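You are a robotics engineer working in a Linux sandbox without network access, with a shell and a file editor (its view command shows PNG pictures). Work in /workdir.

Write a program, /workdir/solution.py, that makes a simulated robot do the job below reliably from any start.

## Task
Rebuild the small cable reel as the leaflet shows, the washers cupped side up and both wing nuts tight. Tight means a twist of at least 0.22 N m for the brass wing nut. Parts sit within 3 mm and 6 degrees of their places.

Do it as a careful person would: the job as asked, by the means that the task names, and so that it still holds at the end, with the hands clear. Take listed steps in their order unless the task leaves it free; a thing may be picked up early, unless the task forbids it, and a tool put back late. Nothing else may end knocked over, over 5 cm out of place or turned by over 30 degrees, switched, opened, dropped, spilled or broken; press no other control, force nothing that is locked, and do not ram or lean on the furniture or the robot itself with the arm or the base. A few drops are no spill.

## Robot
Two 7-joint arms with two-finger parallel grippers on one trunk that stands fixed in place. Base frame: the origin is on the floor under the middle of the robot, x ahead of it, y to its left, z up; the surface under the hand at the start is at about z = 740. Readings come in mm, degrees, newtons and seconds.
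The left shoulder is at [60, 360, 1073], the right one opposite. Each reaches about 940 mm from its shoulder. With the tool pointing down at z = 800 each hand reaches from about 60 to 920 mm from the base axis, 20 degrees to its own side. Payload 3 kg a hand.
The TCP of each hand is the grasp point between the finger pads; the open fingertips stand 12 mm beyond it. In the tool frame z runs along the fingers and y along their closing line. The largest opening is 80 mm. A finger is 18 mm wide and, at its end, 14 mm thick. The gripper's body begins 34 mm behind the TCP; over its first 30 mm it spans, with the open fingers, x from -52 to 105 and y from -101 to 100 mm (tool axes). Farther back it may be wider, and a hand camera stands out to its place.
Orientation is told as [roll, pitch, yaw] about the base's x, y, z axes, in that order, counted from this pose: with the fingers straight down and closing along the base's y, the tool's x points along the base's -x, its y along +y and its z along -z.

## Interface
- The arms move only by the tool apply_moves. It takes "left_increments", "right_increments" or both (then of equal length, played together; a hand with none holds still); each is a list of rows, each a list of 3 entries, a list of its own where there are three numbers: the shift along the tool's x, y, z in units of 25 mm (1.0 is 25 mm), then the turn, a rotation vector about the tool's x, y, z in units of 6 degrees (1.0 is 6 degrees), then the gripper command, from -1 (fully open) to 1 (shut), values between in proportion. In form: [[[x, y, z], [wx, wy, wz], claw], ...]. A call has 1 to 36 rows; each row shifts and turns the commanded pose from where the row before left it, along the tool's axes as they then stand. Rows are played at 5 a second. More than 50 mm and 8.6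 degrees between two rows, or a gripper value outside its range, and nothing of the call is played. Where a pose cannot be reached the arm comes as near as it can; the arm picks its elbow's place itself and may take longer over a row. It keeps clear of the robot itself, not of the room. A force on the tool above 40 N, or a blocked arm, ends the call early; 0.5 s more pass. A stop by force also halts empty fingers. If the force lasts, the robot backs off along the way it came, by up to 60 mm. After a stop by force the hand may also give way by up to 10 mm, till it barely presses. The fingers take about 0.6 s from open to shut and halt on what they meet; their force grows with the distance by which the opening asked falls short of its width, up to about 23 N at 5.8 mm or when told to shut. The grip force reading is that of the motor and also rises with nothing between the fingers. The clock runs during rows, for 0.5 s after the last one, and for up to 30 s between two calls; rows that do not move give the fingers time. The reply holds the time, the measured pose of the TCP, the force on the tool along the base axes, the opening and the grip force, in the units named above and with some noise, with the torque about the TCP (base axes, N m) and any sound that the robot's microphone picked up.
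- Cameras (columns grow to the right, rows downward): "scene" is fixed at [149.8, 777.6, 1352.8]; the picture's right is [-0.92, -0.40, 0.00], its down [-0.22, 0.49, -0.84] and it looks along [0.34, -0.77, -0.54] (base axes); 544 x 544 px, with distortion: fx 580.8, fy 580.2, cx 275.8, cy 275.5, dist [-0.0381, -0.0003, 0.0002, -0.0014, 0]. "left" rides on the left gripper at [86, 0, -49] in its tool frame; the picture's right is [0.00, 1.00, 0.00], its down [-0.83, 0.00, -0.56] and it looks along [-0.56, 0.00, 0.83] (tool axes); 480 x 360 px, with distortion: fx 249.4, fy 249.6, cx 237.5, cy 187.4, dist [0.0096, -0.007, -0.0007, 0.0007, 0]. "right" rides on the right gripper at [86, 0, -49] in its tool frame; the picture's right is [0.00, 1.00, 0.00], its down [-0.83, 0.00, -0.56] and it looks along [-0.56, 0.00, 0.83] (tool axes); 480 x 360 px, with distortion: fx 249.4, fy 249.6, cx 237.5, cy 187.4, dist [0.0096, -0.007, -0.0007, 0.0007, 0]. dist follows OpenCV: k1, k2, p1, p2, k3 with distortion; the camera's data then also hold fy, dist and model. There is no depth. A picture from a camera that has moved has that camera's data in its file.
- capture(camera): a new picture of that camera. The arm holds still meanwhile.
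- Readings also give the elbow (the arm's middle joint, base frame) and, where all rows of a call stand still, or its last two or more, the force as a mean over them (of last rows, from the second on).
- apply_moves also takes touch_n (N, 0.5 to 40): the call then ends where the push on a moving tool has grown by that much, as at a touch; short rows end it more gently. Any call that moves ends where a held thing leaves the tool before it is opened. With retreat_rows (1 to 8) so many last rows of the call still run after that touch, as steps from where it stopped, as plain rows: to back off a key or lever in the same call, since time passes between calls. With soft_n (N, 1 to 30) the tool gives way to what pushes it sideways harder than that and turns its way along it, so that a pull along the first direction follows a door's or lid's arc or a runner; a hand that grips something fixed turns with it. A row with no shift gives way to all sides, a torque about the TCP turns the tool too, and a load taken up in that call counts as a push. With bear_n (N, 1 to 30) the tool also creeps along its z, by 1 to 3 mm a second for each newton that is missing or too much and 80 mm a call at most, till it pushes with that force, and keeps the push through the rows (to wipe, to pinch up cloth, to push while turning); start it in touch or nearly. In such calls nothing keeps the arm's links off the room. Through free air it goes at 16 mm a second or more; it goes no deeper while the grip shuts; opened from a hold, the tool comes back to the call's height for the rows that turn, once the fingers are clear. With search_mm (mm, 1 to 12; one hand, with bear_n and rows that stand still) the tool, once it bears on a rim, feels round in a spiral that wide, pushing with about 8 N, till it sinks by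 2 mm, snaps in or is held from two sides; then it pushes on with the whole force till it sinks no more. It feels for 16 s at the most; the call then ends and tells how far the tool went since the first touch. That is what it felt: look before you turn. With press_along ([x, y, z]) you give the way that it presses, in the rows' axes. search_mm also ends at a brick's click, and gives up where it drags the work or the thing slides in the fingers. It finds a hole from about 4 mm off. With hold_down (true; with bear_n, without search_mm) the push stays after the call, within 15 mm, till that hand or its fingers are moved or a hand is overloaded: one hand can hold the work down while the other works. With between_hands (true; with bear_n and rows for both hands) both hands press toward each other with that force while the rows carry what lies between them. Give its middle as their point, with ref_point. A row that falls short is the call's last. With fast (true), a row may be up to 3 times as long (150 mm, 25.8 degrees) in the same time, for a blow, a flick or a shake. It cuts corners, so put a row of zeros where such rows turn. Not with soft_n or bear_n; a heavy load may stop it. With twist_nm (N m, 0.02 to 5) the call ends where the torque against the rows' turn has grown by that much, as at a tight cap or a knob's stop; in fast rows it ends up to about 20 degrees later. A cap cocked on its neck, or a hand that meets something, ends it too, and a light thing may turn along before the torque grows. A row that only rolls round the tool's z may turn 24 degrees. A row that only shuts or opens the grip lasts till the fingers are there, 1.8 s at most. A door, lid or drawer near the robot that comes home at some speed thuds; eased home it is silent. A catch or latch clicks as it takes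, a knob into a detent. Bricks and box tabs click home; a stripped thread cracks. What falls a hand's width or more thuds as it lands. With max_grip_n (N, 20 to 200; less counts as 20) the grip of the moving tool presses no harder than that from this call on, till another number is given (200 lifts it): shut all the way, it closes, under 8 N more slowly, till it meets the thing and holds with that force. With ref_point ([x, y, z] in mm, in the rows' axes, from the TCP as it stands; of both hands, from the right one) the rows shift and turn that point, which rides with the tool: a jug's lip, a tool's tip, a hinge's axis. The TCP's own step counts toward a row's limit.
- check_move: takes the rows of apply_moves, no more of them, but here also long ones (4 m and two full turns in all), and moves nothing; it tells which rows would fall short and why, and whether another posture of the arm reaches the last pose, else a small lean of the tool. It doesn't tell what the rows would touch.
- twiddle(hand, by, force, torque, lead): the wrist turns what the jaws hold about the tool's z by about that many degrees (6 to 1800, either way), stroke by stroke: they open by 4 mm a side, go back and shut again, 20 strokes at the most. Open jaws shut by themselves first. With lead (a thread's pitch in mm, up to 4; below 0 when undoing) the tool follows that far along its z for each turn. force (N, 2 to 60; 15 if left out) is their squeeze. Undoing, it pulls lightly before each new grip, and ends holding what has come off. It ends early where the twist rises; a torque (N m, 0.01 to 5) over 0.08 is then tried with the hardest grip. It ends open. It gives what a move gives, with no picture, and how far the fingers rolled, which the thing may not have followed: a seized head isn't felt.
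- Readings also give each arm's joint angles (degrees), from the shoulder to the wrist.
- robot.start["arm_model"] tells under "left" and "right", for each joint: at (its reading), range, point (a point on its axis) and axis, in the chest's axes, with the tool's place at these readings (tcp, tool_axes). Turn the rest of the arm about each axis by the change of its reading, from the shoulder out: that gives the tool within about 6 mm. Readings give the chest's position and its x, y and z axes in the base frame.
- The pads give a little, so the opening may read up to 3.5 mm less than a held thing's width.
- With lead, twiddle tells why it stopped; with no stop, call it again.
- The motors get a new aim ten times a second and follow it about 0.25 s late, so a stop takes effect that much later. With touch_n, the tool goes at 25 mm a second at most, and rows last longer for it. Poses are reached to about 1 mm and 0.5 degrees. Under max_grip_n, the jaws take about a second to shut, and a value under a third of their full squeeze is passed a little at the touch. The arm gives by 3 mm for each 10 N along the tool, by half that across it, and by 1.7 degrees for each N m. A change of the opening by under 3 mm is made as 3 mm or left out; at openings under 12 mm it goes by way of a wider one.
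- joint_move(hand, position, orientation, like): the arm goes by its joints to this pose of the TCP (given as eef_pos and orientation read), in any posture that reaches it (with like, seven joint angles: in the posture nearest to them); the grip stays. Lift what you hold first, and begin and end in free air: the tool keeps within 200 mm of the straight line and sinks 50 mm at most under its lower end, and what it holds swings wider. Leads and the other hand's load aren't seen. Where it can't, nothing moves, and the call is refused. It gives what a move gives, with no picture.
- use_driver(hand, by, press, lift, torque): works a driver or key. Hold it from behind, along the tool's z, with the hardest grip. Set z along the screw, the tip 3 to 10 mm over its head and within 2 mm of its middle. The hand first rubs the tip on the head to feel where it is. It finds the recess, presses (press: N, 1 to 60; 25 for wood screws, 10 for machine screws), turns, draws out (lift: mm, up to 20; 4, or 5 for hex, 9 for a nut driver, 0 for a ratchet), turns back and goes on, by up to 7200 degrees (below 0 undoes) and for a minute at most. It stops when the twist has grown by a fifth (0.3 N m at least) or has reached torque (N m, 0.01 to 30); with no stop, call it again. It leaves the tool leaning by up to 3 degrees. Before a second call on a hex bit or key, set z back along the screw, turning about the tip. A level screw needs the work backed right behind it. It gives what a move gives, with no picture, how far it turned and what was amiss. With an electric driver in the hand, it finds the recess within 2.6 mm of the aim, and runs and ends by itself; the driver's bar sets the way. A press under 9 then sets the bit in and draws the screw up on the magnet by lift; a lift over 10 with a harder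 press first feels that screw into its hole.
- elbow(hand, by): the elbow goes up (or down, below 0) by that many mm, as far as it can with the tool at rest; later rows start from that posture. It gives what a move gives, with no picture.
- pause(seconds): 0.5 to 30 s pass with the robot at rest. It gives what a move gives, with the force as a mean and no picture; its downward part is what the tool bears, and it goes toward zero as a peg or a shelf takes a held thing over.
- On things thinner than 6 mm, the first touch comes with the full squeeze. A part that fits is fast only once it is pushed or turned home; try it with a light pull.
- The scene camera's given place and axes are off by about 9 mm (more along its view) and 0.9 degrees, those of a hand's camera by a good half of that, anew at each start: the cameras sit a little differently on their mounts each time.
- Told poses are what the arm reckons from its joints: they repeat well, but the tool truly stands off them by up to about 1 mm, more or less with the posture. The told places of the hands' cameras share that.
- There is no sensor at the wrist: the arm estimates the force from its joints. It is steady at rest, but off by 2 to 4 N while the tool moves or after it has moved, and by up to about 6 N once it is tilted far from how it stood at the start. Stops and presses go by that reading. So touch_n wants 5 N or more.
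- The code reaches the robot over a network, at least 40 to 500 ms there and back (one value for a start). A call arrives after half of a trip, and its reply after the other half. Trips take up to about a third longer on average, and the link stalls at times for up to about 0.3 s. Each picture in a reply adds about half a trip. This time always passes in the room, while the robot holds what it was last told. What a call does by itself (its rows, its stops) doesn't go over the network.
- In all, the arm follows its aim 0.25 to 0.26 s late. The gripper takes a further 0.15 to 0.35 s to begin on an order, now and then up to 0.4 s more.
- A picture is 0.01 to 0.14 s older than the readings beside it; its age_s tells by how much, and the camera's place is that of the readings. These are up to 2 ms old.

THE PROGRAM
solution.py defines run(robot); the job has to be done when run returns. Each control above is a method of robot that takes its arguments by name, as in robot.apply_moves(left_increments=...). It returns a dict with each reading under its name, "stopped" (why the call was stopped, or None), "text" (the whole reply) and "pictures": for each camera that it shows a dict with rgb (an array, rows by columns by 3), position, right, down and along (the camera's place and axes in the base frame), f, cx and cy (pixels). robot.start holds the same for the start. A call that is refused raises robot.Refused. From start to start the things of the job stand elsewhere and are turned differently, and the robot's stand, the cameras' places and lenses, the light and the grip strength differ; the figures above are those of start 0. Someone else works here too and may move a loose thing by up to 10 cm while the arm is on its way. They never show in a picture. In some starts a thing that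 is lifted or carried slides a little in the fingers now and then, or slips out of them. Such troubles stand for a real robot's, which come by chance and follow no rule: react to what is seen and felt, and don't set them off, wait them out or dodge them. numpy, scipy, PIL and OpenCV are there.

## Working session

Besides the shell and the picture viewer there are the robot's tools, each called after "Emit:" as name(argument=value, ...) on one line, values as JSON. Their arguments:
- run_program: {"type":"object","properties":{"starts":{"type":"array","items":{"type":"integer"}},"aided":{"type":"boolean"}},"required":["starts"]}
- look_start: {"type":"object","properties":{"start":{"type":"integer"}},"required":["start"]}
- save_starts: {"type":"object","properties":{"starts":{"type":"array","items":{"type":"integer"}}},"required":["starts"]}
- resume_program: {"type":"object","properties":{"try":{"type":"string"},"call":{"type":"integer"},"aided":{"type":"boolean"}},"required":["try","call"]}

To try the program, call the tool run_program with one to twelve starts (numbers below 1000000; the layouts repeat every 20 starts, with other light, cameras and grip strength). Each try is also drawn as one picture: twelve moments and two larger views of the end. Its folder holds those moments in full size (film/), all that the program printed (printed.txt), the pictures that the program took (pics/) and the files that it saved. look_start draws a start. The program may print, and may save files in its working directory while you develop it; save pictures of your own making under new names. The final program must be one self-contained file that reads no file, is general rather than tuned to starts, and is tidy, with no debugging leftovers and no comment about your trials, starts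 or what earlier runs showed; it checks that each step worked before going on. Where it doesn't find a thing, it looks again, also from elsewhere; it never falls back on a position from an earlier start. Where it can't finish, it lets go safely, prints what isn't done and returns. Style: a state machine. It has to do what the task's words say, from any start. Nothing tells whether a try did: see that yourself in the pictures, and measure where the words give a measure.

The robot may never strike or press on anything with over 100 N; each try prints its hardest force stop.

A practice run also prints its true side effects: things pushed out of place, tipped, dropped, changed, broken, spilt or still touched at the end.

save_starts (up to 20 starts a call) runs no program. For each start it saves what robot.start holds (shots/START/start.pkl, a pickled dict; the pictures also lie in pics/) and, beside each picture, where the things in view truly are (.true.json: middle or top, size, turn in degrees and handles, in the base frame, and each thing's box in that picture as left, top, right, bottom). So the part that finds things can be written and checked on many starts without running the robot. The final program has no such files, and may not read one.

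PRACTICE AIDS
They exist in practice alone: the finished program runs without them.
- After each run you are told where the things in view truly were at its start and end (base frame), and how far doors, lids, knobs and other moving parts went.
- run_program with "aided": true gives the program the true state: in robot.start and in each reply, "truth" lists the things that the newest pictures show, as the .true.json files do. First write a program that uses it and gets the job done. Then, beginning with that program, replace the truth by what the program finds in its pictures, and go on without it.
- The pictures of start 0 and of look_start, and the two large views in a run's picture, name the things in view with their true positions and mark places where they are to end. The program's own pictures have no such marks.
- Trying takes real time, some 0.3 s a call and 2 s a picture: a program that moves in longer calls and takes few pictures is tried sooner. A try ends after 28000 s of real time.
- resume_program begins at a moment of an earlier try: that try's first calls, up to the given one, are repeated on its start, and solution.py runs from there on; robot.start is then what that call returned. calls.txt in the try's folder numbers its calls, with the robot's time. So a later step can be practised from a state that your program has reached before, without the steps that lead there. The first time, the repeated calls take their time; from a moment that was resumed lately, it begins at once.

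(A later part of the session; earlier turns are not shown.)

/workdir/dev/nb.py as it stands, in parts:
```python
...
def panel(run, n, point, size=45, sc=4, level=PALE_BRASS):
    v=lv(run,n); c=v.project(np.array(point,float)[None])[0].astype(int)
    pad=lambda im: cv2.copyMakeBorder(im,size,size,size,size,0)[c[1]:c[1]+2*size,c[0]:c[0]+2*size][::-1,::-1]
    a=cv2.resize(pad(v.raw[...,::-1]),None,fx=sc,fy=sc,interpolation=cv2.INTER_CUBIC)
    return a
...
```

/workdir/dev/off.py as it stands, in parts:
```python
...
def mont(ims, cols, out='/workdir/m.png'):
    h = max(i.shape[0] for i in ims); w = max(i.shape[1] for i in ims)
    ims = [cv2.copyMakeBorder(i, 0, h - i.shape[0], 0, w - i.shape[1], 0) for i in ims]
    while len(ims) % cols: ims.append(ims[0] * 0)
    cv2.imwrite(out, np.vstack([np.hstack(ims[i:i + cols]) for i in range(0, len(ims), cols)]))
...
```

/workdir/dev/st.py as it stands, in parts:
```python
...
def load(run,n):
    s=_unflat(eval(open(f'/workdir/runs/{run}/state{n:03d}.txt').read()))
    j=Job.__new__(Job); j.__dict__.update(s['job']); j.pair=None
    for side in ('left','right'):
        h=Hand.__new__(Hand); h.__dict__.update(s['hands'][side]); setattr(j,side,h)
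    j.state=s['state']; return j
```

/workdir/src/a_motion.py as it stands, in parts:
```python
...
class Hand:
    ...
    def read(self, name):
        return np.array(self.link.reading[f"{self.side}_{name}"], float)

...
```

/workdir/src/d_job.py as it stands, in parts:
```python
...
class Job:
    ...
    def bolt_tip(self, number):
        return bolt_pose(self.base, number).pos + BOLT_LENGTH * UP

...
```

```bash
cd /workdir; cat src/d_job.py; cat /tmp/t.py; cat dev/off.py dev/st.py dev/main.py dev/hooks.py
```

```text
# ---------------------------------------------------------------- the job

BASE_FACE = TABLE + BASE_HEIGHT
BOARD_FACE = TABLE + BOARD_HEIGHT
LOOSE_FACE = TABLE + STAND_HEIGHT + FLANGE_THICKNESS
REEL_HEIGHT = STAVE_BODY + FLANGE_THICKNESS
STAVE_LIFT = BOLT_LENGTH + TENON_LENGTH + 18.0
CLEAR_HEIGHT = BASE_FACE + BOLT_LENGTH + 45.0
TURNING_HEIGHT = CLEAR_HEIGHT + 70.0
TOP_TRAVEL = BASE_FACE + BOLT_LENGTH + FLANGE_THICKNESS + 20.0
NUT_SEAT = BOLT_LENGTH - 15.4
RIM_REACH = math.sqrt(FLANGE_RADIUS ** 2 - 40.0 ** 2)
# Between upright fingers a flange slides down and between steeply leaning ones up, so those leans cost more.
RIM_LEANS = {0: 60.0, 8: 0.0, 16: 8.0, 24: 100.0}
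ARM_STIFFNESS = vec(13.0, 13.0, 2.7)
THREAD_LEAD = 1.25
SNUG_TWIST, TIGHT_TWIST, FIRM_TWIST = 0.13, 0.22, 0.40
STEEPEST_PITCH, SCREWING_REACH, MOST_SLIDE = 56.0, 770.0, 35.0
CAMERA_FREEDOM = (6, 6, 6, 1, 1, 1)
REST = {"left": Pose((480, 340, 1020), TOOL_DOWN), "right": Pose((510, -340, 1010), TOOL_DOWN)}
LOOKOUTS = {"left": [(550, 170), (600, 0), (550, 330), (720, 150), (420, 50)],
            "right": [(550, -270), (700, -270), (430, -300), (550, -100)]}
RACK_LOOKOUTS = [(550, 300), (700, 280), (430, 280), (550, 420), (550, 170)]
SEARCH = np.array([radius * toward(angle) for radius, step in ((0.0, 360), (0.9, 90), (1.7, 45)) for angle in range(0, 360, step)])


def between(a, b):
    return Pose((a.pos + b.pos) / 2, yaw=a.yaw + wrap(b.yaw - a.yaw) / 2)


def upright_pitch(axis):
    """The hand's pitch at which this axis, given in the tool's frame, points up."""
    return math.degrees(math.atan2(axis[0], -axis[2]))


def rim_grip(direction, lean, sink):
    """The pose, on a flange, of an open hand whose fingers lie against the rim and reach that far under it."""
    axes = tool_axes((0, -lean, direction + 180))
    return Pose(RIM_REACH * toward(direction) - FLANGE_THICKNESS * UP - axes @ (-FINGER_WIDTH / 2, 0, FINGERTIP - sink), axes)


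class Job:
    """The state machine: each state is a method that gives the name of the next one."""

    def __init__(self, robot):
        self.link = Link(robot)
        self.left, self.right = Hand(self.link, "left"), Hand(self.link, "right")
        self.base = self.home = self.top = self.rack = self.tray = self.stand = self.pair = self.leaflet_foot = None
        self.stock, self.filled, self.top_on = [], [], False
        self.washers_on, self.nuts_on, self.nuts_tight = [], [], []
        self.held = self.errand = self.fallen = None
        self.width, self.place, self.beside, self.idle_twists = 0.0, None, [], [0.0]

    # ------------------------------------------------------------ shared means

    def lookouts(self, hand, first=None):
        for x, y in ([] if first is None else [first[:2]]) + LOOKOUTS[hand.side]:
            yield hand.look_at(vec(x, y, TABLE), 436, 0, 20)

    def rest(self, hand):
        hand.travel(REST[hand.side], CLEAR_HEIGHT + 60)

    def relief(self, *others):
        """All that is known to stand on the table, and behind it a slope where the leaflet leans."""
        solids = [disc(self.base.pos, FLANGE_RADIUS + 1), *others]
        solids += [disc(self.reel.pos if self.top_on else self.top.pos, FLANGE_RADIUS + 1)]
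        solids += [disc(self.bolt_tip(k), 5.0) for k in (0, 1)]
        solids += [disc(self.washer_seat(k).pos, WASHER_RADIUS + 1) for k in self.washers_on]
        solids += [disc(self.bolt_tip(k) + 13 * UP, NUT_SPAN / 2 + 1) for k in self.nuts_on]
        staves = [slot_pose(self.base, k) for k in self.filled if not self.top_on] + [rack_poses(self.rack)[k] for k in self.stock]
        solids += [slab(stave, 7.5, 24.5, STAVE_BODY + TENON_LENGTH) for stave in staves]
        solids += [slab(self.rack, 151, 111)] + [slab(self.rack @ Pose((x, 0, 0)), 18, 103, RACK_HEIGHT) for x in (-60, 60)]
        if self.tray:
            solids += [slab(self.tray, 151.5, 111.5), disc(self.stand_top, STAND_RADIUS + 1.5)]
            solids += [disc(self.tray.out(top), radius) for top, radius in PEGS]
        behind = max(self.leaflet_foot, max(solid[:, 0].max() for solid in solids) + 15.0)
        solids += [slab(Pose((behind + 120.0, self.base.pos[1], TABLE)), 120.0 - 0.5 * rise, 360.0, rise + 20.0) for rise in range(0, 200, 20)]
        return Relief(solids)

    @property
    def reel(self):
        """Where the top flange belongs."""
        return self.base.raised(REEL_HEIGHT)

    @property
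    def stand_top(self):
        return self.tray.out((STAND_PLACE, 0, STAND_HEIGHT - BOARD_HEIGHT))

    def bolt_tip(self, number):
        return bolt_pose(self.base, number).pos + BOLT_LENGTH * UP

    def grip(self, hand, thing, width, errand):
        """Shuts the fingers on the thing; errand is the state that is to carry it on."""
        hand.open_to(0)
        if not width - 5.0 < hand.gap < width + 2.5:
            raise Trouble(f"the fingers are {hand.gap:.0f} mm apart, not {width:.0f} mm")
        self.held, self.width, self.errand = hand.tool.inverse() @ thing, width, errand

    def sight_held(self, view, model, freedom, least_share, blocks=()):
        """Corrects the thing's place in the fingers, where it may have slid down; False if it does not show."""
        guesses = [(view.tool @ self.held).raised(-slide) for slide in (0, 3, 6, 9, 12)]
        thing, share = best_fit(model, [view], guesses, freedom, (4, 2, 1.5), blocks)
        dbg("  held seen", guesses[0].into(thing.pos), rotvec_of(guesses[0].axes.T @ thing.axes), round(share, 2))
        if share > least_share:
            self.held = view.tool.inverse() @ thing
        return share > least_share

    def release(self, hand, extra=10.0):
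        hand.open_to(self.width + extra)
        self.held = None

    def back_off(self, hand):
        """Lifts the hand clear; unless it still carries something, it opens first."""
        hand.play(hand.still(3))
        if self.held is None or hand.gap < 3.0:
            self.held = None
            hand.open_to(hand.gap + 14.0)
        hand.rise(TURNING_HEIGHT, 15)
        if self.held is None:
            hand.set_gap(80)

    def slip_over(self, hand, pose_at, above, enough, below, force, spread=1.0):
        """Lowers the held thing from above to below; where it meets an edge before it is low enough, tries beside that place."""
        for offset in spread * SEARCH:
            hand.steer(pose_at(above).shifted(offset))
            hand.feel(pose_at(below).shifted(offset), 1.5, force)
            dbg("  off", hand.true_pos - pose_at(below).pos)
            if hand.gap < self.width - 5.0:
                raise Trouble("the part has left the fingers")
            if hand.true_pos[2] < pose_at(enough).pos[2]:
                return
            hand.go(hand.aim.at(pose_at(above).pos[2]))
        raise Trouble("the part does not slip into its place")

    def locate_reel(self, hand):
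        """Finds the reel anew; gives a view of it from straight above, or past the stave that the hand holds."""
        rise, model = (REEL_HEIGHT, Flange()) if self.top_on else (0.0, OpenReel(self.filled))
        blind = self.held is not None and not self.top_on
        for distance, side in ((330, 1), (330, -1), (440, 1), (330, -1)):
            face, yaw = self.base.raised(rise), hand.steep_yaw(self.base.pos)
            view = hand.look_at(face.pos + 180.0 * blind * side * toward(yaw + 90), distance - rise / 2, yaw, 4, TURNING_HEIGHT + 50 * blind)
            seen = find_flange(view, face, 260.0, model, stave_blocks(view.tool @ self.held) if blind else ())
            dbg("  reel located", seen and (seen.pos - face.pos, wrap(seen.yaw - face.yaw)))
            if seen:
                self.base = seen.at(self.base.pos[2])
                if norm(self.base.pos[:2] - face.pos[:2]) < 25.0:
                    return view
        raise Trouble("the reel is not to be seen")

    # ------------------------------------------------------------ first look

    def calibrate(self, hand, flange, first_view, stations):
        """Corrects the place and the colours of the hand's camera, from several views of a flange."""
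        bearing = hand.bearing(flange.pos)
        views = [first_view] + [hand.look_at(flange.pos, distance, bearing + yaw, slant) for yaw, slant, distance in stations]
        flange = agree(views, flange)
        flange, share = fit(Flange(), views, flange, (20, 20, 10, 0, 0, 10), (10, 6, 3, 2, 1.5), camera_freedom=CAMERA_FREEDOM)
        if share < 0.55:
            hand.camera_fix = np.zeros(6)
            raise Trouble(f"the views of the {hand.side} camera do not agree")
        ring = disc(flange.pos, 82.0)
        grey = np.array([np.median([views[-1].sample(views[-1].log[..., c], ring)]) for c in range(3)], np.float32)
        hand.colour_cast = hand.colour_cast + grey - grey.mean()
        return flange, views

    def locate_top(self):
        """The loose flange, on its stand or off it, and the view that shows it."""
        for view in self.lookouts(self.right, self.top and self.top.pos):
            for height in (LOOSE_FACE, BOARD_FACE + FLANGE_THICKNESS):
                top = find_flange(view, Pose((600, -250, height)), 420.0)
                if top and top.pos[1] < (self.base.pos[1] if self.base else 0.0) - 120.0:
                    return top, view
        raise Trouble("the loose flange is not to be seen")

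    def find_top(self):
        top, view = self.locate_top()
        top, views = self.calibrate(self.right, top, view, ((-30, 15, 240), (30, 42, 260), (140, 22, 230)))
        top = along_holes(views[1:], top)
        self.top, share = fit(Flange(holes=True), views, top, (20, 20, 10, 0, 0, 10), (2, 1.5), camera_freedom=CAMERA_FREEDOM)
        dbg("top", self.top.pos, self.top.yaw, share, self.right.camera_fix, self.right.colour_cast)
        self.stand = self.top.pos
        self.rest(self.right)
        return "find_base"

    def find_base(self):
        for view in self.lookouts(self.left):
            base = find_flange(view, Pose((600, 50, BASE_FACE)), 420.0)
            if base and norm(base.pos - self.top.pos) > 150.0:
                break
        else:
            raise Trouble("the bolted flange is not to be seen")
        base, views = self.calibrate(self.left, base, view, ((-140, 22, 260), (-20, 42, 290), (30, 15, 270)))
        base = along_bolts(views[1:], base)
        self.base, share = fit(Flange(), views, base, (20, 20, 10, 0, 0, 10), (2, 1.5), bolt_blocks(base), CAMERA_FREEDOM)
        self.home = self.base.pos
        self.leaflet_foot = max(bare_until(view, at_height(self.base.pos + (175, 0, 0), TABLE)) for view in views)
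        dbg("base", self.leaflet_foot - self.base.pos[0], self.base.pos, self.base.yaw, share, self.left.camera_fix)
        return "find_rack"
exec(open('/workdir/dev/st.py').read())
dbg=lambda *a:print(*a)
for run,st,ns,k in (('045_start8',238,(240,242),0),('045_start5',371,(373,375),0),('045_start5',283,(285,287),0)):
    j=load(run,st); V=[lv(run,n) for n in ns]; tip=j.bolt_tip(k); t=time.time()
    try:
        nuts=find_nuts(j.silhouettes(V,tip,BRASS)); print(run,tip,[(n.pos-tip,j.sits_on_bolt(n,k)) for n in nuts],round(time.time()-t,1))
        j.nuts_on=[k] if any(j.sits_on_bolt(n,k) for n in nuts) else []; j.beside=[]
        for n in nuts:
            if not j.sits_on_bolt(n,k):
                g=sorted(j.nut_grips(n),key=lambda g:g[0]); print('   grips',len(g),[(round(x[0]),round(x[2],1),x[4],x[5]) for x in g[:3]])
    except Trouble as e: print(run,e)
j=load('045_start19',141); v=lv('045_start19',145)
top=find_flange(v,j.reel.raised(22),200.0,tilt=6.0); print(top and (top.pos,top.tilt,top.yaw))
import glob, pickle, json, re, sys, time, os
dbg = lambda *a: None
exec(compile(''.join(open(_f).read() for _f in sorted(glob.glob('/workdir/src/*.py'))), 'src', 'exec'))
np.set_printoptions(precision=2, suppress=True, linewidth=200)
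class FakeHand:
    def __init__(s, run, side):
        s.side = side; s.camera_fix = np.zeros(6); s.gap = 80; s.colour_cast = np.zeros(3, np.float32)
        s.mount = Pose(CAMERA_PLACE, np.array([[0, 1, 0], [-.827, 0, -.562], [-.562, 0, .827]]).T)
        s.mount.axes = camera_pose(dict(position=[0,0,0], right=s.mount.axes[:,0], down=s.mount.axes[:,1], along=s.mount.axes[:,2])).axes
        s.mount.pos = vec(85.5, 0, -48.6)
_hands = {}
def lv(run, n):
    d = pickle.load(open(f'/workdir/runs/{run}/v{n:03d}.pkl', 'rb'))
    h = _hands.setdefault((run, d['side']), FakeHand(run, d['side'])); h.gap = d['reading'][d['side'] + '_finger_gap']
    if d.get('fix') is not None: h.camera_fix = d['fix'].copy(); h.mount = Pose(*d['mount'])
    if d.get("cast") is not None: h.colour_cast = d["cast"]
    h.true_pos = np.array(d['reading'][d['side'] + '_eef_pos'])
    v = View(d['pic'], h); v.reading = d['reading']; v.raw = d['pic']['rgb']; return v
def tr(start, name):
    return [t for t in json.load(open(f'/workdir/shots/{start % 20}/pics/000_scene.true.json'))['things'] if name in t['name']]
def draw(v, items, sc=2.0, crop=None):
    im = cv2.resize(v.raw[..., ::-1], None, fx=sc, fy=sc, interpolation=cv2.INTER_CUBIC)
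    allq = []
    for model, pose, col in items:
        P = pose.out(model.outline(pose.into(v.camera.pos))[:, :3]) if hasattr(model, 'outline') else pose.out(model)
        for q in v.project(P[v.sees(P)]):
            allq.append(q); cv2.circle(im, tuple(int(round(x)) for x in ((q + .5) * sc - .5) * 16), 12, col, -1, cv2.LINE_AA, 4)
    if crop and allq:
        c = (np.mean(allq, 0) * sc).astype(int); im = cv2.copyMakeBorder(im, crop, crop, crop, crop, 0)[c[1]:c[1] + 2 * crop, c[0]:c[0] + 2 * crop]
    return np.ascontiguousarray(im[::-1, ::-1])
def mont(ims, cols, out='/workdir/m.png'):
    h = max(i.shape[0] for i in ims); w = max(i.shape[1] for i in ims)
    ims = [cv2.copyMakeBorder(i, 0, h - i.shape[0], 0, w - i.shape[1], 0) for i in ims]
    while len(ims) % cols: ims.append(ims[0] * 0)
    cv2.imwrite(out, np.vstack([np.hstack(ims[i:i + cols]) for i in range(0, len(ims), cols)]))
RED, GRN = (0, 0, 255), (0, 255, 0)
exec(open('/workdir/dev/off.py').read())
_src=open('/workdir/dev/hooks.py').read(); exec(_src[_src.index('def _unflat'):_src.index('def _note')])
def load(run,n):
    s=_unflat(eval(open(f'/workdir/runs/{run}/state{n:03d}.txt').read()))
    j=Job.__new__(Job); j.__dict__.update(s['job']); j.pair=None
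    for side in ('left','right'):
        h=Hand.__new__(Hand); h.__dict__.update(s['hands'][side]); setattr(j,side,h)
    j.state=s['state']; return j

def run(robot):
    import traceback
    job, state = _make(robot, SAVED)
    state, troubles = START_AT or state or "find_top", 0
    best, steps = 0, 0
    while state and state != STOP_AT and steps < MOST_STEPS_WITHOUT_PROGRESS and troubles <= MAX_TROUBLES:
        _note(job, state)
        try:
            state = getattr(job, state)()
        except SETBACKS as t:
            if not isinstance(t, Trouble): dbg(traceback.format_exc()); print('BUG', repr(t))
            dbg('TROUBLE', state, t); print('TROUBLE', state, _n[0], str(t)[:80])
            troubles += 1
            state = next(check for check, states in AFTER_TROUBLE.items() if state in states)
        best, steps = max(best, job.progress), 0 if job.progress > best else steps + 1
    _note(job, state); print('END', state)
    if state and state != STOP_AT: job.left.look(); job.right.look(); job.give_up()
    if state is None: job.right.look_at(job.reel.pos, 200, 0, 40); job.rest(job.right)
START_AT = None
MAX_TROUBLES = 6

import pickle as _pk
_log = open('log.txt', 'w')
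def dbg(*a):
    print(*[round(float(x), 2) if isinstance(x, float) else x for x in a], file=_log, flush=True)
np.set_printoptions(precision=2, suppress=True, linewidth=200)
_call = Link.call
_n = [0]
def _logged(self, name, **a):
    r = _call(self, name, **a)
    _n[0] += 1
    if name == 'capture':
        pic = dict(r['pictures'][a['camera']])
        rd = {k: v for k, v in self.reading.items() if k not in ('pictures', 'arm_model', 'text')}
        h = getattr(_job[0], a['camera'], None) if _job else None
        _pk.dump({'pic': pic, 'reading': rd, 'side': a['camera'], 'fix': h and h.camera_fix, 'cast': h and h.colour_cast, 'mount': h and (h.mount.pos, h.mount.axes)}, open(f'v{_n[0]:03d}.pkl', 'wb'))
        dbg(f'   #{_n[0]} capture {a["camera"]}')
        _watch(r)
    elif name != 'check_move':
        for s in ('left', 'right'):
            if f'{s}_increments' in a or a.get('hand') == s or name == 'pause':
                g = lambda k: self.reading[f'{s}_{k}']
                opt = {k: (np.round(v, 1).tolist() if isinstance(v, list) else v) for k, v in a.items() if 'increments' not in k}
                dbg(f'   #{_n[0]} t{self.reading["clock"]} {name[:5]} {s[0]} n{len(a.get(s + "_increments", []))} p{g("eef_pos")} o{g("orientation")} F{g("ft_force")} T{g("torque")} g{g("finger_gap")}/{g("grasp_force")} j{[round(x) for x in g("joint angles")]} e{[round(x) for x in g("elbow")]}'.replace(', ', ','), opt or '')
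        for l in r['text'].split('\n'):
            if not l.startswith(('left_', 'right_', 'clock', 'chest', 'left joints allow', 'right joints allow', 'truth', 'head pan', 'stops so far')): dbg('      >>', l[:400])
    return r
Link.call = _logged
_job = []
_known = []
def _watch(r):
    for t in r.get('truth') or []:
        c = np.array(t['centre']); same = [k for k in _known if k[0] == t['name'] and norm(k[1] - c) < 6]
        if same: same[0][1] = c
        else:
            _known.append([t['name'], c])
            if _n[0] > 0 and (c[2] < 815 or 'leaf' in t['name']): dbg('   NEW', _n[0], t['name'], c, t['yaw'], t['tilt'])
def truth(link, name):
    return [t for t in link.reading['truth'] if name in t['name']]
def _flat(x):
    if isinstance(x, Pose): return ('POSE', x.pos.tolist(), x.axes.tolist())
    if isinstance(x, np.ndarray): return ('ARR', x.tolist())
    if isinstance(x, (list, tuple)): return [_flat(y) for y in x]
    if isinstance(x, dict): return {k: _flat(y) for k, y in x.items()}
    if isinstance(x, (np.floating, np.integer, np.bool_)): return x.item()
    return x
def _unflat(x):
    if isinstance(x, tuple) and x[0] == 'POSE': return Pose(x[1], x[2])
    if isinstance(x, tuple) and x[0] == 'ARR': return np.array(x[1])
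    if isinstance(x, list): return [_unflat(y) for y in x]
    if isinstance(x, dict): return {k: _unflat(y) for k, y in x.items()}
    return x
def _note(job, state):
    dbg('STATE', state, 'after call', _n[0])
    d = {k: v for k, v in job.__dict__.items() if k not in ('link', 'left', 'right', 'pair')}
    hs = {s: {k: v for k, v in getattr(job, s).__dict__.items() if k != 'link'} for s in ('left', 'right')}
    open(f'state{_n[0]:03d}.txt', 'w').write(repr(_flat({'state': state, 'job': d, 'hands': hs, 'n': _n[0]})))
def _make(robot, saved):
    if not saved:
        _watch(robot.start); job = Job(robot); _job.append(job); return job, None
    saved = _unflat(saved)
    robot.start['pictures'] = {s: dict(position=[0, 0, 0], right=[1, 0, 0], down=[0, 1, 0], along=[0, 0, 1]) for s in ('left', 'right')}
    job = Job(robot); job.__dict__.update(saved['job'])
    for s in ('left', 'right'): getattr(job, s).__dict__.update(saved['hands'][s])
    _n[0] = saved['n']; _job.append(job)
    return job, saved['state']
```

```bash
cd /workdir; cat src/c_parts.py
```

```text
# ---------------------------------------------------------------- the parts (mm)

TABLE = 740.0
BOARD_HEIGHT = 9.0
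FLANGE_RADIUS, FLANGE_THICKNESS = 100.0, 12.0
SLOT_CIRCLE, BOLT_OFFSET = 58.0, 34.0
BASE_HEIGHT = 17.0
STAND_HEIGHT = 44.0
BOLT_LENGTH = 109.0
STAVE_BODY, STAVE_WIDTH, STAVE_THICKNESS = 80.0, 46.0, 12.0
TENON_LENGTH, TENON_WIDTH = 11.0, 28.0
WASHER_RADIUS, WASHER_HEIGHT = 18.0, 5.0
RACK_HEIGHT = 12.0
RACK_PLACES = [(x, y) for x in (-60.0, 60.0) for y in (-68.0, 0.0, 68.0)]
PEGS = [((-112, 82, 15), 7.0), ((-112, 30, 15), 7.0), ((-112, -27, 8), 5.0), ((-112, -80, 8), 5.0)]
STAND_PLACE, STAND_RADIUS = 45.0, 42.5

LYING_FLAT = (15, 15, 0, 0, 0, 10)


def slot_pose(flange, number):
    """Slot 0 lies behind a bolt; x points outward."""
    return flange @ Pose(SLOT_CIRCLE * toward(60.0 * number), yaw=60.0 * number)


def bolt_pose(flange, number):
    return flange @ Pose(BOLT_OFFSET * toward(180.0 * number))


def bolt_blocks(base):
    return [block(bolt_pose(base, k), (-5, -5, 0), (5, 5, BOLT_LENGTH + 1)) for k in (0, 1)]


def stave_blocks(stave):
    return [block(stave, (-7.5, -24.5, -1), (7.5, 24.5, STAVE_BODY + 1)),
            block(stave, (-7.5, -15.5, -TENON_LENGTH - 1), (7.5, 15.5, STAVE_BODY + TENON_LENGTH + 1))]


class Flange(Model):
    """Origin in the middle of the upper face, x along the bolts."""

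    def __init__(self, slots=range(6), holes=False):
        edges = [circle((0, 0, 0), 10.7, 14, True)]
        edges += [rectangle(slot_pose(Pose((0, 0, 0)), k), 6.35, 14.3, True) for k in slots]
        edges += [circle((k * BOLT_OFFSET, 0, 0), 4.4, 8, True) for k in (-1, 1) if holes]
        self.openings = np.vstack(edges)
        self.rim = circle((0, 0, 0), FLANGE_RADIUS - 0.3, 100, False)

    def plane(self, view):
        return view.rgb[..., 2]

    def outline(self, eye):
        rim = self.rim.copy()
        wall_seen = (rim[:, :2] @ eye[:2] / FLANGE_RADIUS - FLANGE_RADIUS) / max(eye[2], 1.0)
        rim[wall_seen > 0, 2] = -FLANGE_THICKNESS
        return np.vstack([self.openings, rim[(wall_seen <= 0) | (wall_seen > 0.25)]])


def slot_contrast(view, pose):
    """How much darker the six slots are than the wood between them."""
    ring = np.array([turn(yaw=30.0 * k) @ (SLOT_CIRCLE + k % 2 * d, (1 - k % 2) * d, 0) for k in range(12) for d in (-8, 0, 8)])
    light = view.sample(view.blue, pose.out(ring)).reshape(6, 2, 3).mean(2)
    return float(np.mean(light[:, 1] - light[:, 0]))


def find_flange(view, near, half, model=Flange(), blocks=(), tilt=0.0):
    """A flange whose face lies at the height of the pose near; of its six like yaws, the nearest to that pose's."""
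    cell = 4.0
    values, valid, points = view.plan(view.greyness, near.pos, half, cell)
    radius = np.hypot(*cell_grid(125.0, cell))
    score = match(values, valid, (radius > 70) & (radius < 95), (radius > 107) & (radius < 125))
    best, best_share = None, 0.55
    for i, j in peaks(score, 4, 15):
        guesses = [Pose(points[i, j] + (x, y, 0), yaw=near.yaw + yaw) for x in (-6, 0, 6) for y in (-6, 0, 6) for yaw in range(-30, 30, 3)]
        guess = max(guesses, key=lambda pose: slot_contrast(view, pose))
        pose, share = fit(model, [view], guess, (15, 15, 3 + tilt, tilt, tilt, 10), (10, 7, 4, 2, 1.5), blocks)
        if share > best_share and abs(pose.pos[2] - near.pos[2]) < 24:
            best, best_share = pose, share
    return best


def agree(views, flange):
    """Shifts the camera on its hand till the views show the flange in about one place; gives that pose."""
    sightings = [(view, find_flange(view, flange, 150.0)) for view in views]
    rows = [np.c_[np.eye(3), -view.told.axes, seen.pos - flange.pos] for view, seen in sightings if seen]
    system = np.vstack(rows + [np.c_[np.diag([0.01, 0.01, 0.05, 0.1, 0.1, 0.1]), np.zeros(6)]])
    shifts = np.linalg.lstsq(system[:, :6], system[:, 6], rcond=None)[0]
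    views[0].hand.camera_fix[:3] += shifts[3:]
    return flange.shifted(shifts[:3])


def bolt_contrast(views, flange):
    """How plainly the views show two bolts that stand on the flange's x axis."""
    total = []
    for view, k in itertools.product(views, (0, 1)):
        shank = bolt_pose(flange, k).out(np.outer(np.linspace(3, BOLT_LENGTH - 5, 30), UP))
        side = np.cross(UP, shank[0] - view.camera.pos)
        side *= 7.0 / max(norm(side), 1e-6)
        left, middle, right = (np.stack([view.sample(view.log[..., c], shank + s * side) for c in range(3)], 1) for s in (-1, 0, 1))
        total.append(np.median(np.minimum(np.abs(middle - left).max(1), np.abs(middle - right).max(1))))
    return np.mean(total)


def along_bolts(views, flange):
    """The flange's pose, turned by whole slots so that x runs through its two bolts."""
    return max((flange.turned(yaw) for yaw in (0, 60, -60)), key=lambda pose: bolt_contrast(views, pose))


def along_holes(views, flange):
    """The flange's pose, turned by whole slots so that x runs through its two bolt holes."""
    def light(pose):
        return sum(view.sample(view.blue, np.array([bolt_pose(pose, k).pos for k in (0, 1)])).sum() for view in views)
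    return min((flange.turned(yaw) for yaw in (0, 60, -60)), key=light)


class Board(Model):
    """Origin in the middle of the upper face, x along the long side."""

    def outline(self, eye):
        return rectangle(Pose((0, 0, 0)), 150.0, 110.0, False, 8.0)


def find_board(view, middle, half):
    """A board whose face lies at the height of middle."""
    cell = 5.0
    values, valid, points = view.plan(view.yellowness, middle, half, cell)
    values = np.clip((values - np.median(values[valid])) / 0.05, 0.0, 1.0).astype(np.float32) * valid
    values = cv2.morphologyEx(cv2.medianBlur(values, 3), cv2.MORPH_CLOSE, np.ones((11, 11)))
    x, y = cell_grid(215.0, cell)
    yaws = np.arange(-90.0, 90.0, 4.0)
    scores = []
    for yaw in yaws:
        c, s, _ = toward(yaw)
        outside = np.maximum(np.abs(c * x + s * y) - 150.0, np.abs(c * y - s * x) - 110.0)
        scores.append(match(values, valid, outside < -2, (outside > 2) & (outside < 24)))
    scores = np.array(scores)
    for i, j in peaks(scores.max(0), 2, 35):
        board, share = fit(Board(), [view], Pose(points[i, j], yaw=yaws[scores[:, i, j].argmax()]), LYING_FLAT, (8, 4, 2, 1.5))
        dbg("  board", board.pos, board.yaw, share)
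        if share > 0.55:
            return board
    return None


def bare_until(view, start):
    """How far along x the table is seen to be bare, from a line across it through start."""
    greyness, valid, points = view.plan(view.greyness, start + (300, 0, 0), 300.0, 5.0)
    bare = ((greyness < -0.16) & valid).sum(1) > np.maximum(0.88 * valid.sum(1), 45)
    return points[np.argmin(np.r_[bare[:-1], False]), 0, 0]


def stand_likeness(view, tray, last_seen):
    """How well the stand fits on this end of the flange board: by where it last was, else by its colour."""
    top = tray.out((STAND_PLACE, 0, STAND_HEIGHT - BOARD_HEIGHT))
    colour = np.median(view.sample(view.brassiness, np.vstack([disc(top, radius) for radius in (15, 25, 35)])))
    return colour - min(20.0, norm((top - last_seen)[:2]))


def rack_poses(board):
    return [board @ Pose((x, y, RACK_HEIGHT)) for x, y in RACK_PLACES]


class Stave(Model):
    """Origin between the lower shoulders, x through the thickness, y along the width."""

    def __init__(self, sunk):
        self.sunk = sunk

    def outline(self, eye):
        half, wide, narrow = STAVE_THICKNESS / 2, STAVE_WIDTH / 2 - 0.15, TENON_WIDTH / 2 - 0.15
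        near = half if eye[0] > 0 else -half
        low, high = 2.0 - TENON_LENGTH, STAVE_BODY + TENON_LENGTH - 2.0
        edges = []
        for side in (-1, 1):
            out = (0, side, 0)
            for y, z0, z1 in ((wide, 0, STAVE_BODY), (narrow, STAVE_BODY + 4, high), (narrow, low, 0)):
                if z0 < 0 and self.sunk:
                    continue
                x = -near if side * eye[1] > y else near
                edges.append(segment((x, side * y, z0), (x, side * y, z1), out, 2.5))
            edges.append(segment((near, side * narrow, 0), (near, side * wide, 0), -UP, 2.0))
            edges.append(segment((-near, side * (narrow + 2), STAVE_BODY), (-near, side * wide, STAVE_BODY), UP, 2.5))
        if not self.sunk:
            edges.append(segment((near, -narrow, low), (near, narrow, low), -UP, 2.0, 2.5))
        return np.vstack(edges)


class OpenReel(Flange):
    """The bolted flange with staves in some of its slots, seen from above."""

    def __init__(self, filled):
        super().__init__([k for k in range(6) if k not in filled])
        self.staves = [slot_pose(Pose((0, 0, 0)), k) for k in filled]

    def outline(self, eye):
        return np.vstack([super().outline(eye)] + [placed(Stave(True).outline(stave.into(eye))[::3], stave) for stave in self.staves])


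class Drum(Model):
    """The bolted flange with all its staves, seen from the side."""
    either_way = True

    def plane(self, view):
        return view.rgb[..., 2]

    def outline(self, eye):
        staves = [slot_pose(Pose((0, 0, 0)), k) for k in range(6)]
        edges = [Flange(()).outline(eye)[14:]]
        for stave in staves:
            if stave.into(eye)[0] > 20:
                edges.append(placed(segment((6, -23, 0), (6, 23, 0), -UP, 2.0), stave))
                edges += [placed(segment((6, y, 0), (6, y, 25), (0, y / 23, 0), 2.0), stave) for y in (-22.85, 22.85) if np.sign(y) * stave.into(eye)[1] < 23]
        edges = np.vstack(edges)
        return edges[edges[:, :2] @ eye[:2] > -20.0 * norm(eye[:2])]


def is_taken(view, place, blocks=()):
    """Whether a stave stands in this slot."""
    if not view.sees(place.out([(0, 0, 0), (0, 0, STAVE_BODY)])).all():
        raise Trouble("a slot is out of sight")
    beside = place.out([(0, y, z) for y in (-18, 18) for z in (0, STAVE_BODY / 2, STAVE_BODY)])
    return view.sample(view.brown, beside).mean() > 0.6 and fit(Stave(True), [view], place, (1, 1, 1, 1, 1, 1), (3, 2, 1.5), blocks)[1] > 0.55


class Washer(Model):
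    """Origin in the middle of the rim, z out of the hollow."""

    def __init__(self):
        self.rim = circle((0, 0, 0), WASHER_RADIUS, 48, False)

    def plane(self, view):
        return view.rgb[..., 2] - view.rgb[..., 0] + 80.0

    def outline(self, eye):
        return self.rim


def is_hollow_up(view, washer):
    """Whether the hole shows below the rim rather than above it."""
    side = np.cross(washer.axes[:, 2], view.camera.pos - washer.pos)

    def contrast(rise):
        points = washer.out((0, 0, rise)) + np.outer((-8, -1.5, 0, 1.5, 8), side / norm(side))
        colours = np.stack([view.sample(view.log[..., c], points) for c in range(3)], 1)
        return min(np.abs(colours[1:4].mean(0) - colours[k]).max() for k in (0, 4))
    dbg("  hollow", [round(float(contrast(r)), 2) for r in (-5, -4, -3, -2, -1, 0, 1, 2, 3, 4, 5)])
    return max(map(contrast, (-4, -3))) > max(map(contrast, (2, 3))) - 0.08


def find_washers(view, middle, half, blocks=()):
    """Poses of the washers that lie level at about the height of middle."""
    cell = 2.0
    values, valid, points = view.plan(view.greyness, middle, half, cell)
    radius = np.hypot(*cell_grid(28.0, cell))
    score = match(values, valid, (radius > 7) & (radius < 15), (radius > 21) & (radius < 28))
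    washers = []
    for i, j in peaks(score - 0.12, 6, 12):
        washer, share = fit(Washer(), [view], Pose(points[i, j]), (5, 5, 3, 0, 0, 0), (4, 2, 1.5), blocks)
        if share > 0.7 and abs(washer.pos[2] - middle[2]) < 15:
            washers.append(washer)
    return washers


# A wing nut's origin is the middle of its foot; x runs along the wings and z along the bore.
WING_OUTLINE = [(7.0, 3.5), (9.3, 3.4), (14.4, 6.1), (19.3, 13.0), (18.8, 18.7), (16.0, 20.6), (11.1, 19.7), (6.5, 12.3)]
NUT_PARTS = [np.vstack([circle((0, 0, 0), 8.1, 16, True), circle((0, 0, 11.2), 7.0, 16, True)])[:, :3]]
NUT_PARTS += [np.array([(side * x, y, z) for x, z in WING_OUTLINE for y in (-1.65, 1.65)]) for side in (-1, 1)]
NUT_MIDDLE = vec(0, 0, 10.0)
NUT_SPAN, WING_TIP_HEIGHT = 38.6, 16.0
NUT_POSTURES = [turn(yaw=yaw) for yaw in range(0, 180, 15)]
NUT_POSTURES += [turn(tilt, 0, yaw) @ turn(yaw=roll) for yaw in range(0, 360, 15) for tilt, roll in ((35, 0), (90, -25), (90, 0), (90, 25), (120, 0))]
NUT_FREEDOM = (9, 9, 9, 30, 30, 30)
BRASS, PALE_BRASS = 0.53, 0.27


def brass_patches(view, least, level=BRASS, known=()):
    """For each patch of brass colour with at least so many pixels, outside the known solids: its middle pixel and its mask."""
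    brassiness = view.brassiness
    mask = (brassiness > level) & (view.log[..., 0] > view.log[..., 1]) & (view.rgb[..., 1] > 25)
    mask = cv2.morphologyEx(mask.astype(np.uint8), cv2.MORPH_CLOSE, np.ones((5, 5)))
    for points in known:
        cv2.fillConvexPoly(mask, cv2.convexHull(np.round(view.project(points)).astype(np.int32)), 0)
    count, labels, stats, middles = cv2.connectedComponentsWithStats(mask)
    patches = [(middles[k], labels == k) for k in range(1, count) if stats[k, cv2.CC_STAT_AREA] >= least]
    return [(middle, mask) for middle, mask in patches if np.percentile(brassiness[mask], 90) > level + 0.15]


def has_nut(view, tip):
    """Whether brass shows round the tip of a bolt."""
    rings = np.vstack([disc(tip - 4 * UP, radius) for radius in (5, 7, 9, 11, 13)])
    return np.percentile(view.sample(view.brassiness, rings), 88) > PALE_BRASS


class Silhouette:
    """The patch of brass that a view shows nearest to a point, to be compared with a wing nut in some pose."""

    def __init__(self, view, point, within, level=BRASS):
        self.view = view
        scale = view.focal[0] / norm(point - view.camera.pos)
        expected = view.project(point)
        patches = [patch for patch in brass_patches(view, 60 * scale ** 2, level) if norm(patch[0] - expected) < within * scale]
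        if not patches:
            raise Trouble("the wing nut is not where it was")
        self.middle, mask = min(patches, key=lambda patch: norm(patch[0] - expected))
        self.size = 2 * round(max(30 * scale, 5 * scale + np.abs(np.argwhere(mask) - self.middle[::-1]).max()))
        self.corner = np.round(self.middle).astype(int) - self.size // 2
        near = cv2.dilate(mask.astype(np.uint8), np.ones((5, 5)))
        self.brass = self.window(np.clip(0.5 + (view.brassiness - level) / 0.28, 0, 1) * near)
        self.valid = self.window(np.ones(mask.shape))

    def window(self, image):
        shift = np.float32([[1, 0, -self.corner[0]], [0, 1, -self.corner[1]]])
        return cv2.warpAffine(image.astype(np.float32), shift, (self.size, self.size))

    def drawing(self, parts):
        fine = 3
        drawing = np.zeros((fine * self.size, fine * self.size), np.uint8)
        for points in parts:
            pixels = (self.view.project(points) - self.corner + 0.5) * fine - 0.5
            cv2.fillConvexPoly(drawing, cv2.convexHull(np.round(16 * pixels).astype(np.int32)), 255, cv2.LINE_AA, 4)
        drawing = cv2.resize(drawing, (self.size, self.size), interpolation=cv2.INTER_AREA).astype(np.float32) / 255
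        return cv2.GaussianBlur(drawing, (0, 0), 1.0)

    def without(self, parts):
        """A copy that leaves out what things with these corners cover."""
        rest = copy(self)
        rest.valid = self.valid * (1 - self.drawing(parts))
        return rest

    def difference(self, *nuts):
        return ((self.drawing(nut_parts(*nuts)) - self.brass) * self.valid).ravel()


def nut_parts(*nuts):
    return [nut.out(part) for nut in nuts for part in NUT_PARTS]


def nut_misfit(silhouettes, *nuts):
    return sum((s.difference(*nuts) ** 2).sum() for s in silhouettes) / sum(s.brass.sum() for s in silhouettes)


def fit_nut(silhouettes, nut, freedom, rounds=10):
    """Moves the nut about its middle till it covers the silhouettes; gives its pose and the share of them that is missed."""
    spread = np.array(freedom, float)
    middle, step = nut @ Pose(NUT_MIDDLE), np.zeros(6)

    def posed(values):
        return middle.nudged(values) @ Pose(-NUT_MIDDLE)

    def misses(values):
        return np.concatenate([s.difference(posed(values)) for s in silhouettes])

    probes = np.diag([0.3, 0.3, 0.3, 1.5, 1.5, 1.5])
    for _ in range(rounds):
        slopes = np.stack([(misses(step + probe) - misses(step - probe)) / (2 * probe.sum()) for probe in probes], 1)
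        step -= np.linalg.solve(slopes.T @ slopes + np.diag(2.0 / spread ** 2), slopes.T @ misses(step) + 2.0 * step / spread ** 2)
    return posed(step), nut_misfit(silhouettes, posed(step))


def likely_nuts(silhouettes, middles, count):
    """So many poses, near these middles, in which a wing nut covers the silhouettes well; the best first."""
    guesses = sorted((Pose(middle, axes) @ Pose(-NUT_MIDDLE) for middle in middles for axes in NUT_POSTURES), key=partial(nut_misfit, silhouettes))
    return sorted((fit_nut(silhouettes, guess, NUT_FREEDOM)[0] for guess in guesses[:count]), key=partial(nut_misfit, silhouettes))


def find_nuts(silhouettes):
    """The pose of the wing nut, standing or lying, that shows in silhouettes from two sides; or the poses of two that touch."""
    middle = crossing([(s.view, s.middle) for s in silhouettes])
    nuts = likely_nuts(silhouettes, [middle], 3)[:1]

    def besides(nut):
        return [s.without(nut_parts(nut)) for s in silhouettes]

    def pair_with(first):
        second = likely_nuts(besides(first), [2 * middle - first.out(NUT_MIDDLE)], 2)[0]
        for _ in range(3):
            first, second = second, fit_nut(besides(second), first, NUT_FREEDOM)[0]
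        return [first, second]

    if nut_misfit(silhouettes, *nuts) > 0.2:
        middles = [middle + radius * toward(angle) for radius in (10.0, 17.0) for angle in range(0, 360, 30)]
        nuts = min(map(pair_with, likely_nuts(silhouettes, middles, 6)), key=lambda pair: nut_misfit(silhouettes, *pair))
    dbg("  nut found", [(nut.out(NUT_MIDDLE), round(nut.tilt), round(nut.yaw)) for nut in nuts], nut_misfit(silhouettes, *nuts))
    if nut_misfit(silhouettes, *nuts) > 0.2 or any(norm(a.out(NUT_MIDDLE) - b.out(NUT_MIDDLE)) < 8.0 for a, b in itertools.combinations(nuts, 2)):
        raise Trouble("the brass thing does not look like a wing nut")
    return nuts


# ---------------------------------------------------------------- room for the hand

def lattice(xs, ys, zs):
    return np.array(list(itertools.product(xs, ys, zs)), float)


def slab(pose, half_x, half_y, height=0.0):
    return pose.out(lattice((-half_x, half_x), (-half_y, half_y), (height,)))


def disc(middle, radius):
    return circle(middle, radius, 24, True)[:, :3]


HAND_BODY = np.vstack([lattice(np.linspace(-30, 30, 7), np.linspace(-100, 100, 21), (-34, -64, -94)),
                       lattice(np.linspace(-50, 105, 16), (-24, -12, 0, 12, 24), (-34, -64)),
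                       disc((0, 0, -125), 55.0), disc((0, 0, -165), 55.0), disc((0, 0, -WRIST_BEHIND), WRIST_RADIUS)])
FINGER = np.vstack([lattice(np.linspace(-9, 9, 7), np.linspace(0, 14, 6), (FINGERTIP, 1.0)),
                    lattice(np.linspace(-12, 12, 7), (0, 7, 14, 21, 28), (-10, -22))])


class Relief:
    """How high the things on the table stand, on a grid of one millimetre."""
    CORNER, SIZE = vec(100, -750), (1000, 1500)

    def __init__(self, solids):
        self.fine = np.full(self.SIZE, TABLE, np.float32)
        for points in sorted(solids, key=lambda points: points[:, 2].max()):
            cv2.fillConvexPoly(self.fine, cv2.convexHull(self.cells(points)[:, ::-1].copy()), float(points[:, 2].max()))
        self.coarse = cv2.dilate(self.fine, cv2.getStructuringElement(cv2.MORPH_ELLIPSE, (17, 17)))

    def cells(self, points):
        return np.clip(np.round(points[..., :2] - self.CORNER), 0, np.subtract(self.SIZE, 1)).astype(np.int32)

    def above(self, points, heights=None):
        """How far the lowest of the points, along their last axis but one, is above what lies under it."""
        cells = self.cells(points)
        return (points[..., 2] - (self.fine if heights is None else heights)[cells[..., 0], cells[..., 1]]).min(-1)

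    def hit(self, view, pixel, height):
        """Where the pixel's ray first comes that near to what lies under it."""
        points = view.camera.pos + np.arange(60.0, 900.0)[:, None] * view.ray(pixel)
        return points[np.argmax(np.r_[self.above(points[:-1, None]) < height, True])]

    def hidden(self, tool, points):
        """How many of the points that lie in the open are behind something, for the camera of the tool in this pose."""
        points = points[self.above(points[:, None]) > 0][:, None]
        return int((self.above(points + np.linspace(0.0, 0.9, 60)[:, None] * (tool.out(CAMERA_PLACE) - points)) < 0).sum())

    def freedom(self, points, way):
        """How freely a thing with these points slides that way: 0 if nothing hinders it, else below that."""
        return sum(min(0.0, self.above(points + part * way)) for part in (0.2, 0.4, 0.7, 1.0))

    def room(self, tool, *gaps):
        """How far the hand could sink from this pose, with its fingers that far apart."""
        fingers = np.vstack([(FINGER + (0, gap / 2, 0)) * (1, side, 1) for gap in gaps for side in (-1, 1)])
        return float(min(self.above(tool.out(fingers)), self.above(tool.out(HAND_BODY), self.coarse) - 4.0))
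```

```bash
cd /workdir; cat dev/nb.py; python3 dev/nb.py "045_start5:285,287,373,375:470,-60,860" ; grep -n "NEW\|TROUBLE" runs/045_start5/log.txt | tail -30; tail -5 runs/045_start5/printed.txt
```

```text
exec(open('/workdir/dev/st.py').read())
def panel(run, n, point, size=45, sc=4, level=PALE_BRASS):
    v=lv(run,n); c=v.project(np.array(point,float)[None])[0].astype(int)
    pad=lambda im: cv2.copyMakeBorder(im,size,size,size,size,0)[c[1]:c[1]+2*size,c[0]:c[0]+2*size][::-1,::-1]
    a=cv2.resize(pad(v.raw[...,::-1]),None,fx=sc,fy=sc,interpolation=cv2.INTER_CUBIC)
    return a
if __name__=='__main__' and len(sys.argv)>1:
    ims=[]
    for spec in sys.argv[1:]:
        run,ns,p=spec.split(':')
        ims+=[panel(run,int(n),eval(p),sc=3) for n in ns.split(',')]
    mont(ims,4)
52:   NEW 35 reel stave [482. -52. 797.] 156.0 0
79:   NEW 51 reel stave [477.   6. 797.] -144.0 0
107:   NEW 67 reel stave [424.  30. 797.] -84.0 0
135:   NEW 83 reel stave [375.  -5. 797.] -25.0 0
163:   NEW 99 reel stave [382. -63. 797.] 36.0 0
190:   NEW 115 reel stave [435. -85. 797.] -84.0 0
267:   NEW 154 cupped washer [ 336. -270.  786.] -103.0 0
305:   NEW 175 cupped washer [ 348. -219.  786.] -103.0 0
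407:   NEW 232 brass wing nut [ 370. -393.  781.] -140.0 91
420:   NEW 241 brass wing nut [ 495. -308.  791.] -122.0 90
452:   NEW 260 brass wing nut [ 474. -321.  794.] 24.0 0
500:TROUBLE run_down the wing nut is not where it was
536:   NEW 307 brass wing nut [ 358. -325.  783.] 172.0 91
549:   NEW 316 brass wing nut [ 509. -355.  791.] -48.0 90
565:   NEW 325 brass wing nut [ 509. -361.  814.] -47.0 90
650:TROUBLE run_down the wing nut is not on its bolt
667:TROUBLE run_down the wing nut is not on its bolt
684:TROUBLE run_down the wing nut is not on its bolt
701:TROUBLE run_down the wing nut is not on its bolt
718:TROUBLE run_down the wing nut is not on its bolt
735:TROUBLE run_down the wing nut is not on its bolt
TROUBLE run_down 402 the wing nut is not on its bolt
TROUBLE run_down 411 the wing nut is not on its bolt
TROUBLE run_down 420 the wing nut is not on its bolt
END check_small_parts
Not done: 2 wing nut(s) to tighten, 1 last check to pass
```

```bash
cd /workdir; sed -n 455,502p runs/045_start5/log.txt | cut -c1-230; python3 - <<'E'
exec(open('/workdir/dev/st.py').read())
j=load('045_start5',283); print(j.bolt_tip(0), j.bolt_tip(1))
E
```

```text
  nut found [ 474.72 -321.22  794.43] 0.94 24.07 -0.02 0.033659942
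  nut grip -34.73 [ 474.84 -321.18  802.43] 0.93 38.6 10.0 set_nut
   #263 t446.9 apply r n6 p[475.0,-320.6,833.9] o[0.9,0.1,114.0] F[-1.9,-0.4,0.5] T[-0.03,-0.26,0.05] g47.9/0.2 j[-27,9,30,152,-14,21,-99] e[185,-378,1374] 
   #264 capture right
  nut seen [-0.05  1.16 -1.72] 0.03848888
   #265 t448.4 apply r n3 p[474.9,-320.7,829.0] o[0.9,0.1,114.0] F[-1.8,1.0,1.4] T[-0.18,-0.24,0.04] g47.9/0.1 j[-27,10,29,152,-15,21,-98] e[190,-380,1372] 
   #266 t451.6 apply r n13 p[474.9,-320.0,802.6] o[0.9,0.1,114.0] F[-0.4,1.9,0.0] T[-0.37,-0.08,0.09] g47.9/0.1 j[-23,15,24,151,-23,17,-92] e[216,-390,1358] {'touch_n': 5.0}
  down [0.17 0.21 0.17]
   #267 t453.3 apply r n1 p[475.0,-319.9,802.7] o[1.0,-0.2,114.1] F[-1.3,1.6,1.0] T[-0.32,-0.19,0.05] g37.6/33.3 j[-24,15,24,151,-22,17,-93] e[216,-391,1358] 
  gap 37.6
   #268 t454.9 apply r n5 p[474.4,-320.9,827.0] o[1.0,-0.2,114.1] F[-0.5,1.3,2.0] T[-0.18,-0.07,-0.04] g37.6/32.5 j[-27,10,29,152,-15,21,-98] e[192,-382,1371] 
STATE set_nut after call 268
   #269 capture right
  held nut [-0.5  -0.22 20.4 ] [ 0.01  0.01 -1.  ] [-0.    1.    0.01] 0.06228661
   #270 t458.1 apply r n12 p[460.3,-42.2,913.8] o[0.4,0.7,101.9] F[0.0,-0.7,0.4] T[-0.06,-0.12,0.06] g37.6/33.0 j[-9,12,47,134,-14,40,-53] e[187,-318,1371] 
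   #271 capture right
  held nut [-1.68 -0.25 20.98] [ 0.02  0.01 -1.  ] [-0.    1.    0.01] 0.06790119
  reel seen [-0.06 -0.54  0.27] -0.04 0.98
   #272 t459.8 apply r n4 p[460.0,-43.9,898.6] o[0.4,0.7,101.9] F[-1.6,1.1,-0.8] T[-0.18,-0.15,0.24] g37.6/32.8 j[-10,14,48,134,-18,38,-51] e[201,-323,1365] 
   #273 t461.0 apply r n3 p[461.2,-42.8,889.9] o[0.9,0.9,101.9] F[-1.3,0.2,1.5] T[-0.11,-0.15,0.13] g37.6/33.1 j[-9,16,46,134,-20,38,-49] e[210,-323,1361] 
   #274 t462.7 apply r n5 p[460.6,-43.6,885.0] o[0.9,0.9,102.4] F[-1.1,1.0,2.6] T[-0.15,-0.05,0.2] g37.6/33.0 j[-8,17,46,134,-21,37,-49] e[214,-323,1359] {'touch_n': 5.0}
      >> stopped in row 5 (right hand): the force on the tool changed by as much as was asked; the commanded pose now lies on the row's line, as far along as the tool got
  off [-0.1  -0.26  2.24]
   #275 t463.9 apply r n3 p[460.6,-43.4,889.4] o[0.9,0.9,102.4] F[-2.2,0.4,1.2] T[-0.11,-0.23,0.14] g37.6/32.9 j[-9,16,46,134,-20,38,-50] e[210,-323,1361] 
   #276 t465.1 apply r n3 p[462.0,-43.7,890.1] o[0.4,0.7,101.9] F[-1.9,0.5,-0.5] T[-0.09,-0.2,0.14] g37.6/32.8 j[-9,16,46,134,-20,37,-49] e[209,-323,1361] 
   #277 t466.8 apply r n5 p[462.1,-43.4,884.9] o[0.6,1.4,101.8] F[-1.2,0.9,0.5] T[-0.15,-0.17,0.16] g37.6/32.6 j[-8,17,45,134,-22,38,-48] e[214,-322,1358] {'touch_n': 5.0}
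      >> stopped in row 5 (right hand): the force on the tool changed by as much as was asked; the commanded pose now lies on the row's line, as far along as the tool got
  off [ 1.4  -0.06  2.14]
   #278 t468.0 apply r n3 p[461.7,-43.1,889.7] o[0.7,1.4,101.8] F[-1.1,-0.7,-0.8] T[0.04,-0.14,0.16] g37.6/32.7 j[-8,16,46,134,-21,38,-49] e[210,-322,1361] 
   #279 t469.3 apply r n3 p[461.3,-42.7,889.9] o[0.5,0.7,102.3] F[-0.4,-0.2,0.0] T[-0.03,-0.06,0.17] g37.6/32.5 j[-9,16,46,134,-20,37,-50] e[210,-323,1361] 
   #280 t471.1 apply r n5 p[460.2,-42.7,884.5] o[0.5,0.7,101.8] F[-1.7,0.5,1.2] T[-0.12,-0.15,0.08] g37.6/32.5 j[-8,17,46,134,-21,37,-48] e[213,-323,1359] {'touch_n': 5.0}
      >> stopped in row 5 (right hand): the force on the tool changed by as much as was asked; the commanded pose now lies on the row's line, as far along as the tool got
  off [-0.5   0.64  1.74]
   #281 t472.4 apply r n7 p[460.2,-42.7,884.5] o[0.7,0.9,101.8] F[-1.5,0.4,1.6] T[-0.08,-0.17,0.09] g37.6/33.2 j[-8,17,46,134,-21,37,-49] e[213,-322,1359] {'touch_n': 5.0}
      >> stopped in row 3 (right hand): the force on the tool changed by as much as was asked; the commanded pose now lies on the row's line, as far along as the tool got
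   #282 t473.7 apply r n7 p[460.3,-42.7,884.5] o[0.7,0.9,101.8] F[-1.2,0.7,1.6] T[-0.09,-0.16,0.09] g37.6/32.9 j[-8,17,46,134,-21,37,-49] e[213,-322,1359] {'touch_n': 5.0}
      >> stopped in row 3 (right hand): the force on the tool changed by as much as was asked; the commanded pose now lies on the row's line, as far along as the tool got
  nut off [-0.41  0.64 -2.26]
   #283 t474.9 apply r n1 p[460.3,-42.7,884.5] o[0.7,0.9,101.8] F[-1.1,0.8,1.3] T[-0.07,-0.14,0.07] g52.5/0.0 j[-8,17,46,134,-21,37,-49] e[213,-322,1359] 
STATE run_down after call 283
   #284 t477.9 apply r n12 p[466.3,-37.0,940.5] o[0.2,4.3,43.8] F[-1.8,0.7,-0.2] T[-0.14,-0.14,-0.02] g52.5/0.1 j[-4,10,43,129,-10,48,2] e[179,-312,1373] 
   #285 capture right
   #286 t481.3 apply r n13 p[455.0,-36.5,940.8] o[0.0,4.2,133.6] F[-1.8,1.7,1.0] T[-0.22,-0.3,-0.13] g52.5/0.1 j[-14,8,54,134,-16,42,-82] e[164,-317,1380] 
   #287 capture right
  reel seen [-0.12 -0.01  0.02] -0.06 0.97
TROUBLE run_down the wing nut is not where it was
STATE check_small_parts after call 287
   #288 t482.7 apply r n3 p[455.1,-36.5,940.8] o[0.0,4.2,133.5] F[-1.8,1.8,1.0] T[-0.21,-0.29,-0.13] g52.5/0.1 j[-14,8,54,134,-16,42,-82] e[164,-317,1380] 
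[460.43 -42.02 865.76] [398.55 -13.83 865.76]
```

```bash
cd /workdir; python3 - <<'E'
exec(open('/workdir/dev/nb.py').read().split("if __name__")[0])
ims=[panel('045_start5',n,(463,-55,860),size=70,sc=3) for n in (285,287,373,375)]
mont(ims,4)
E
```

```text
(no output)
```

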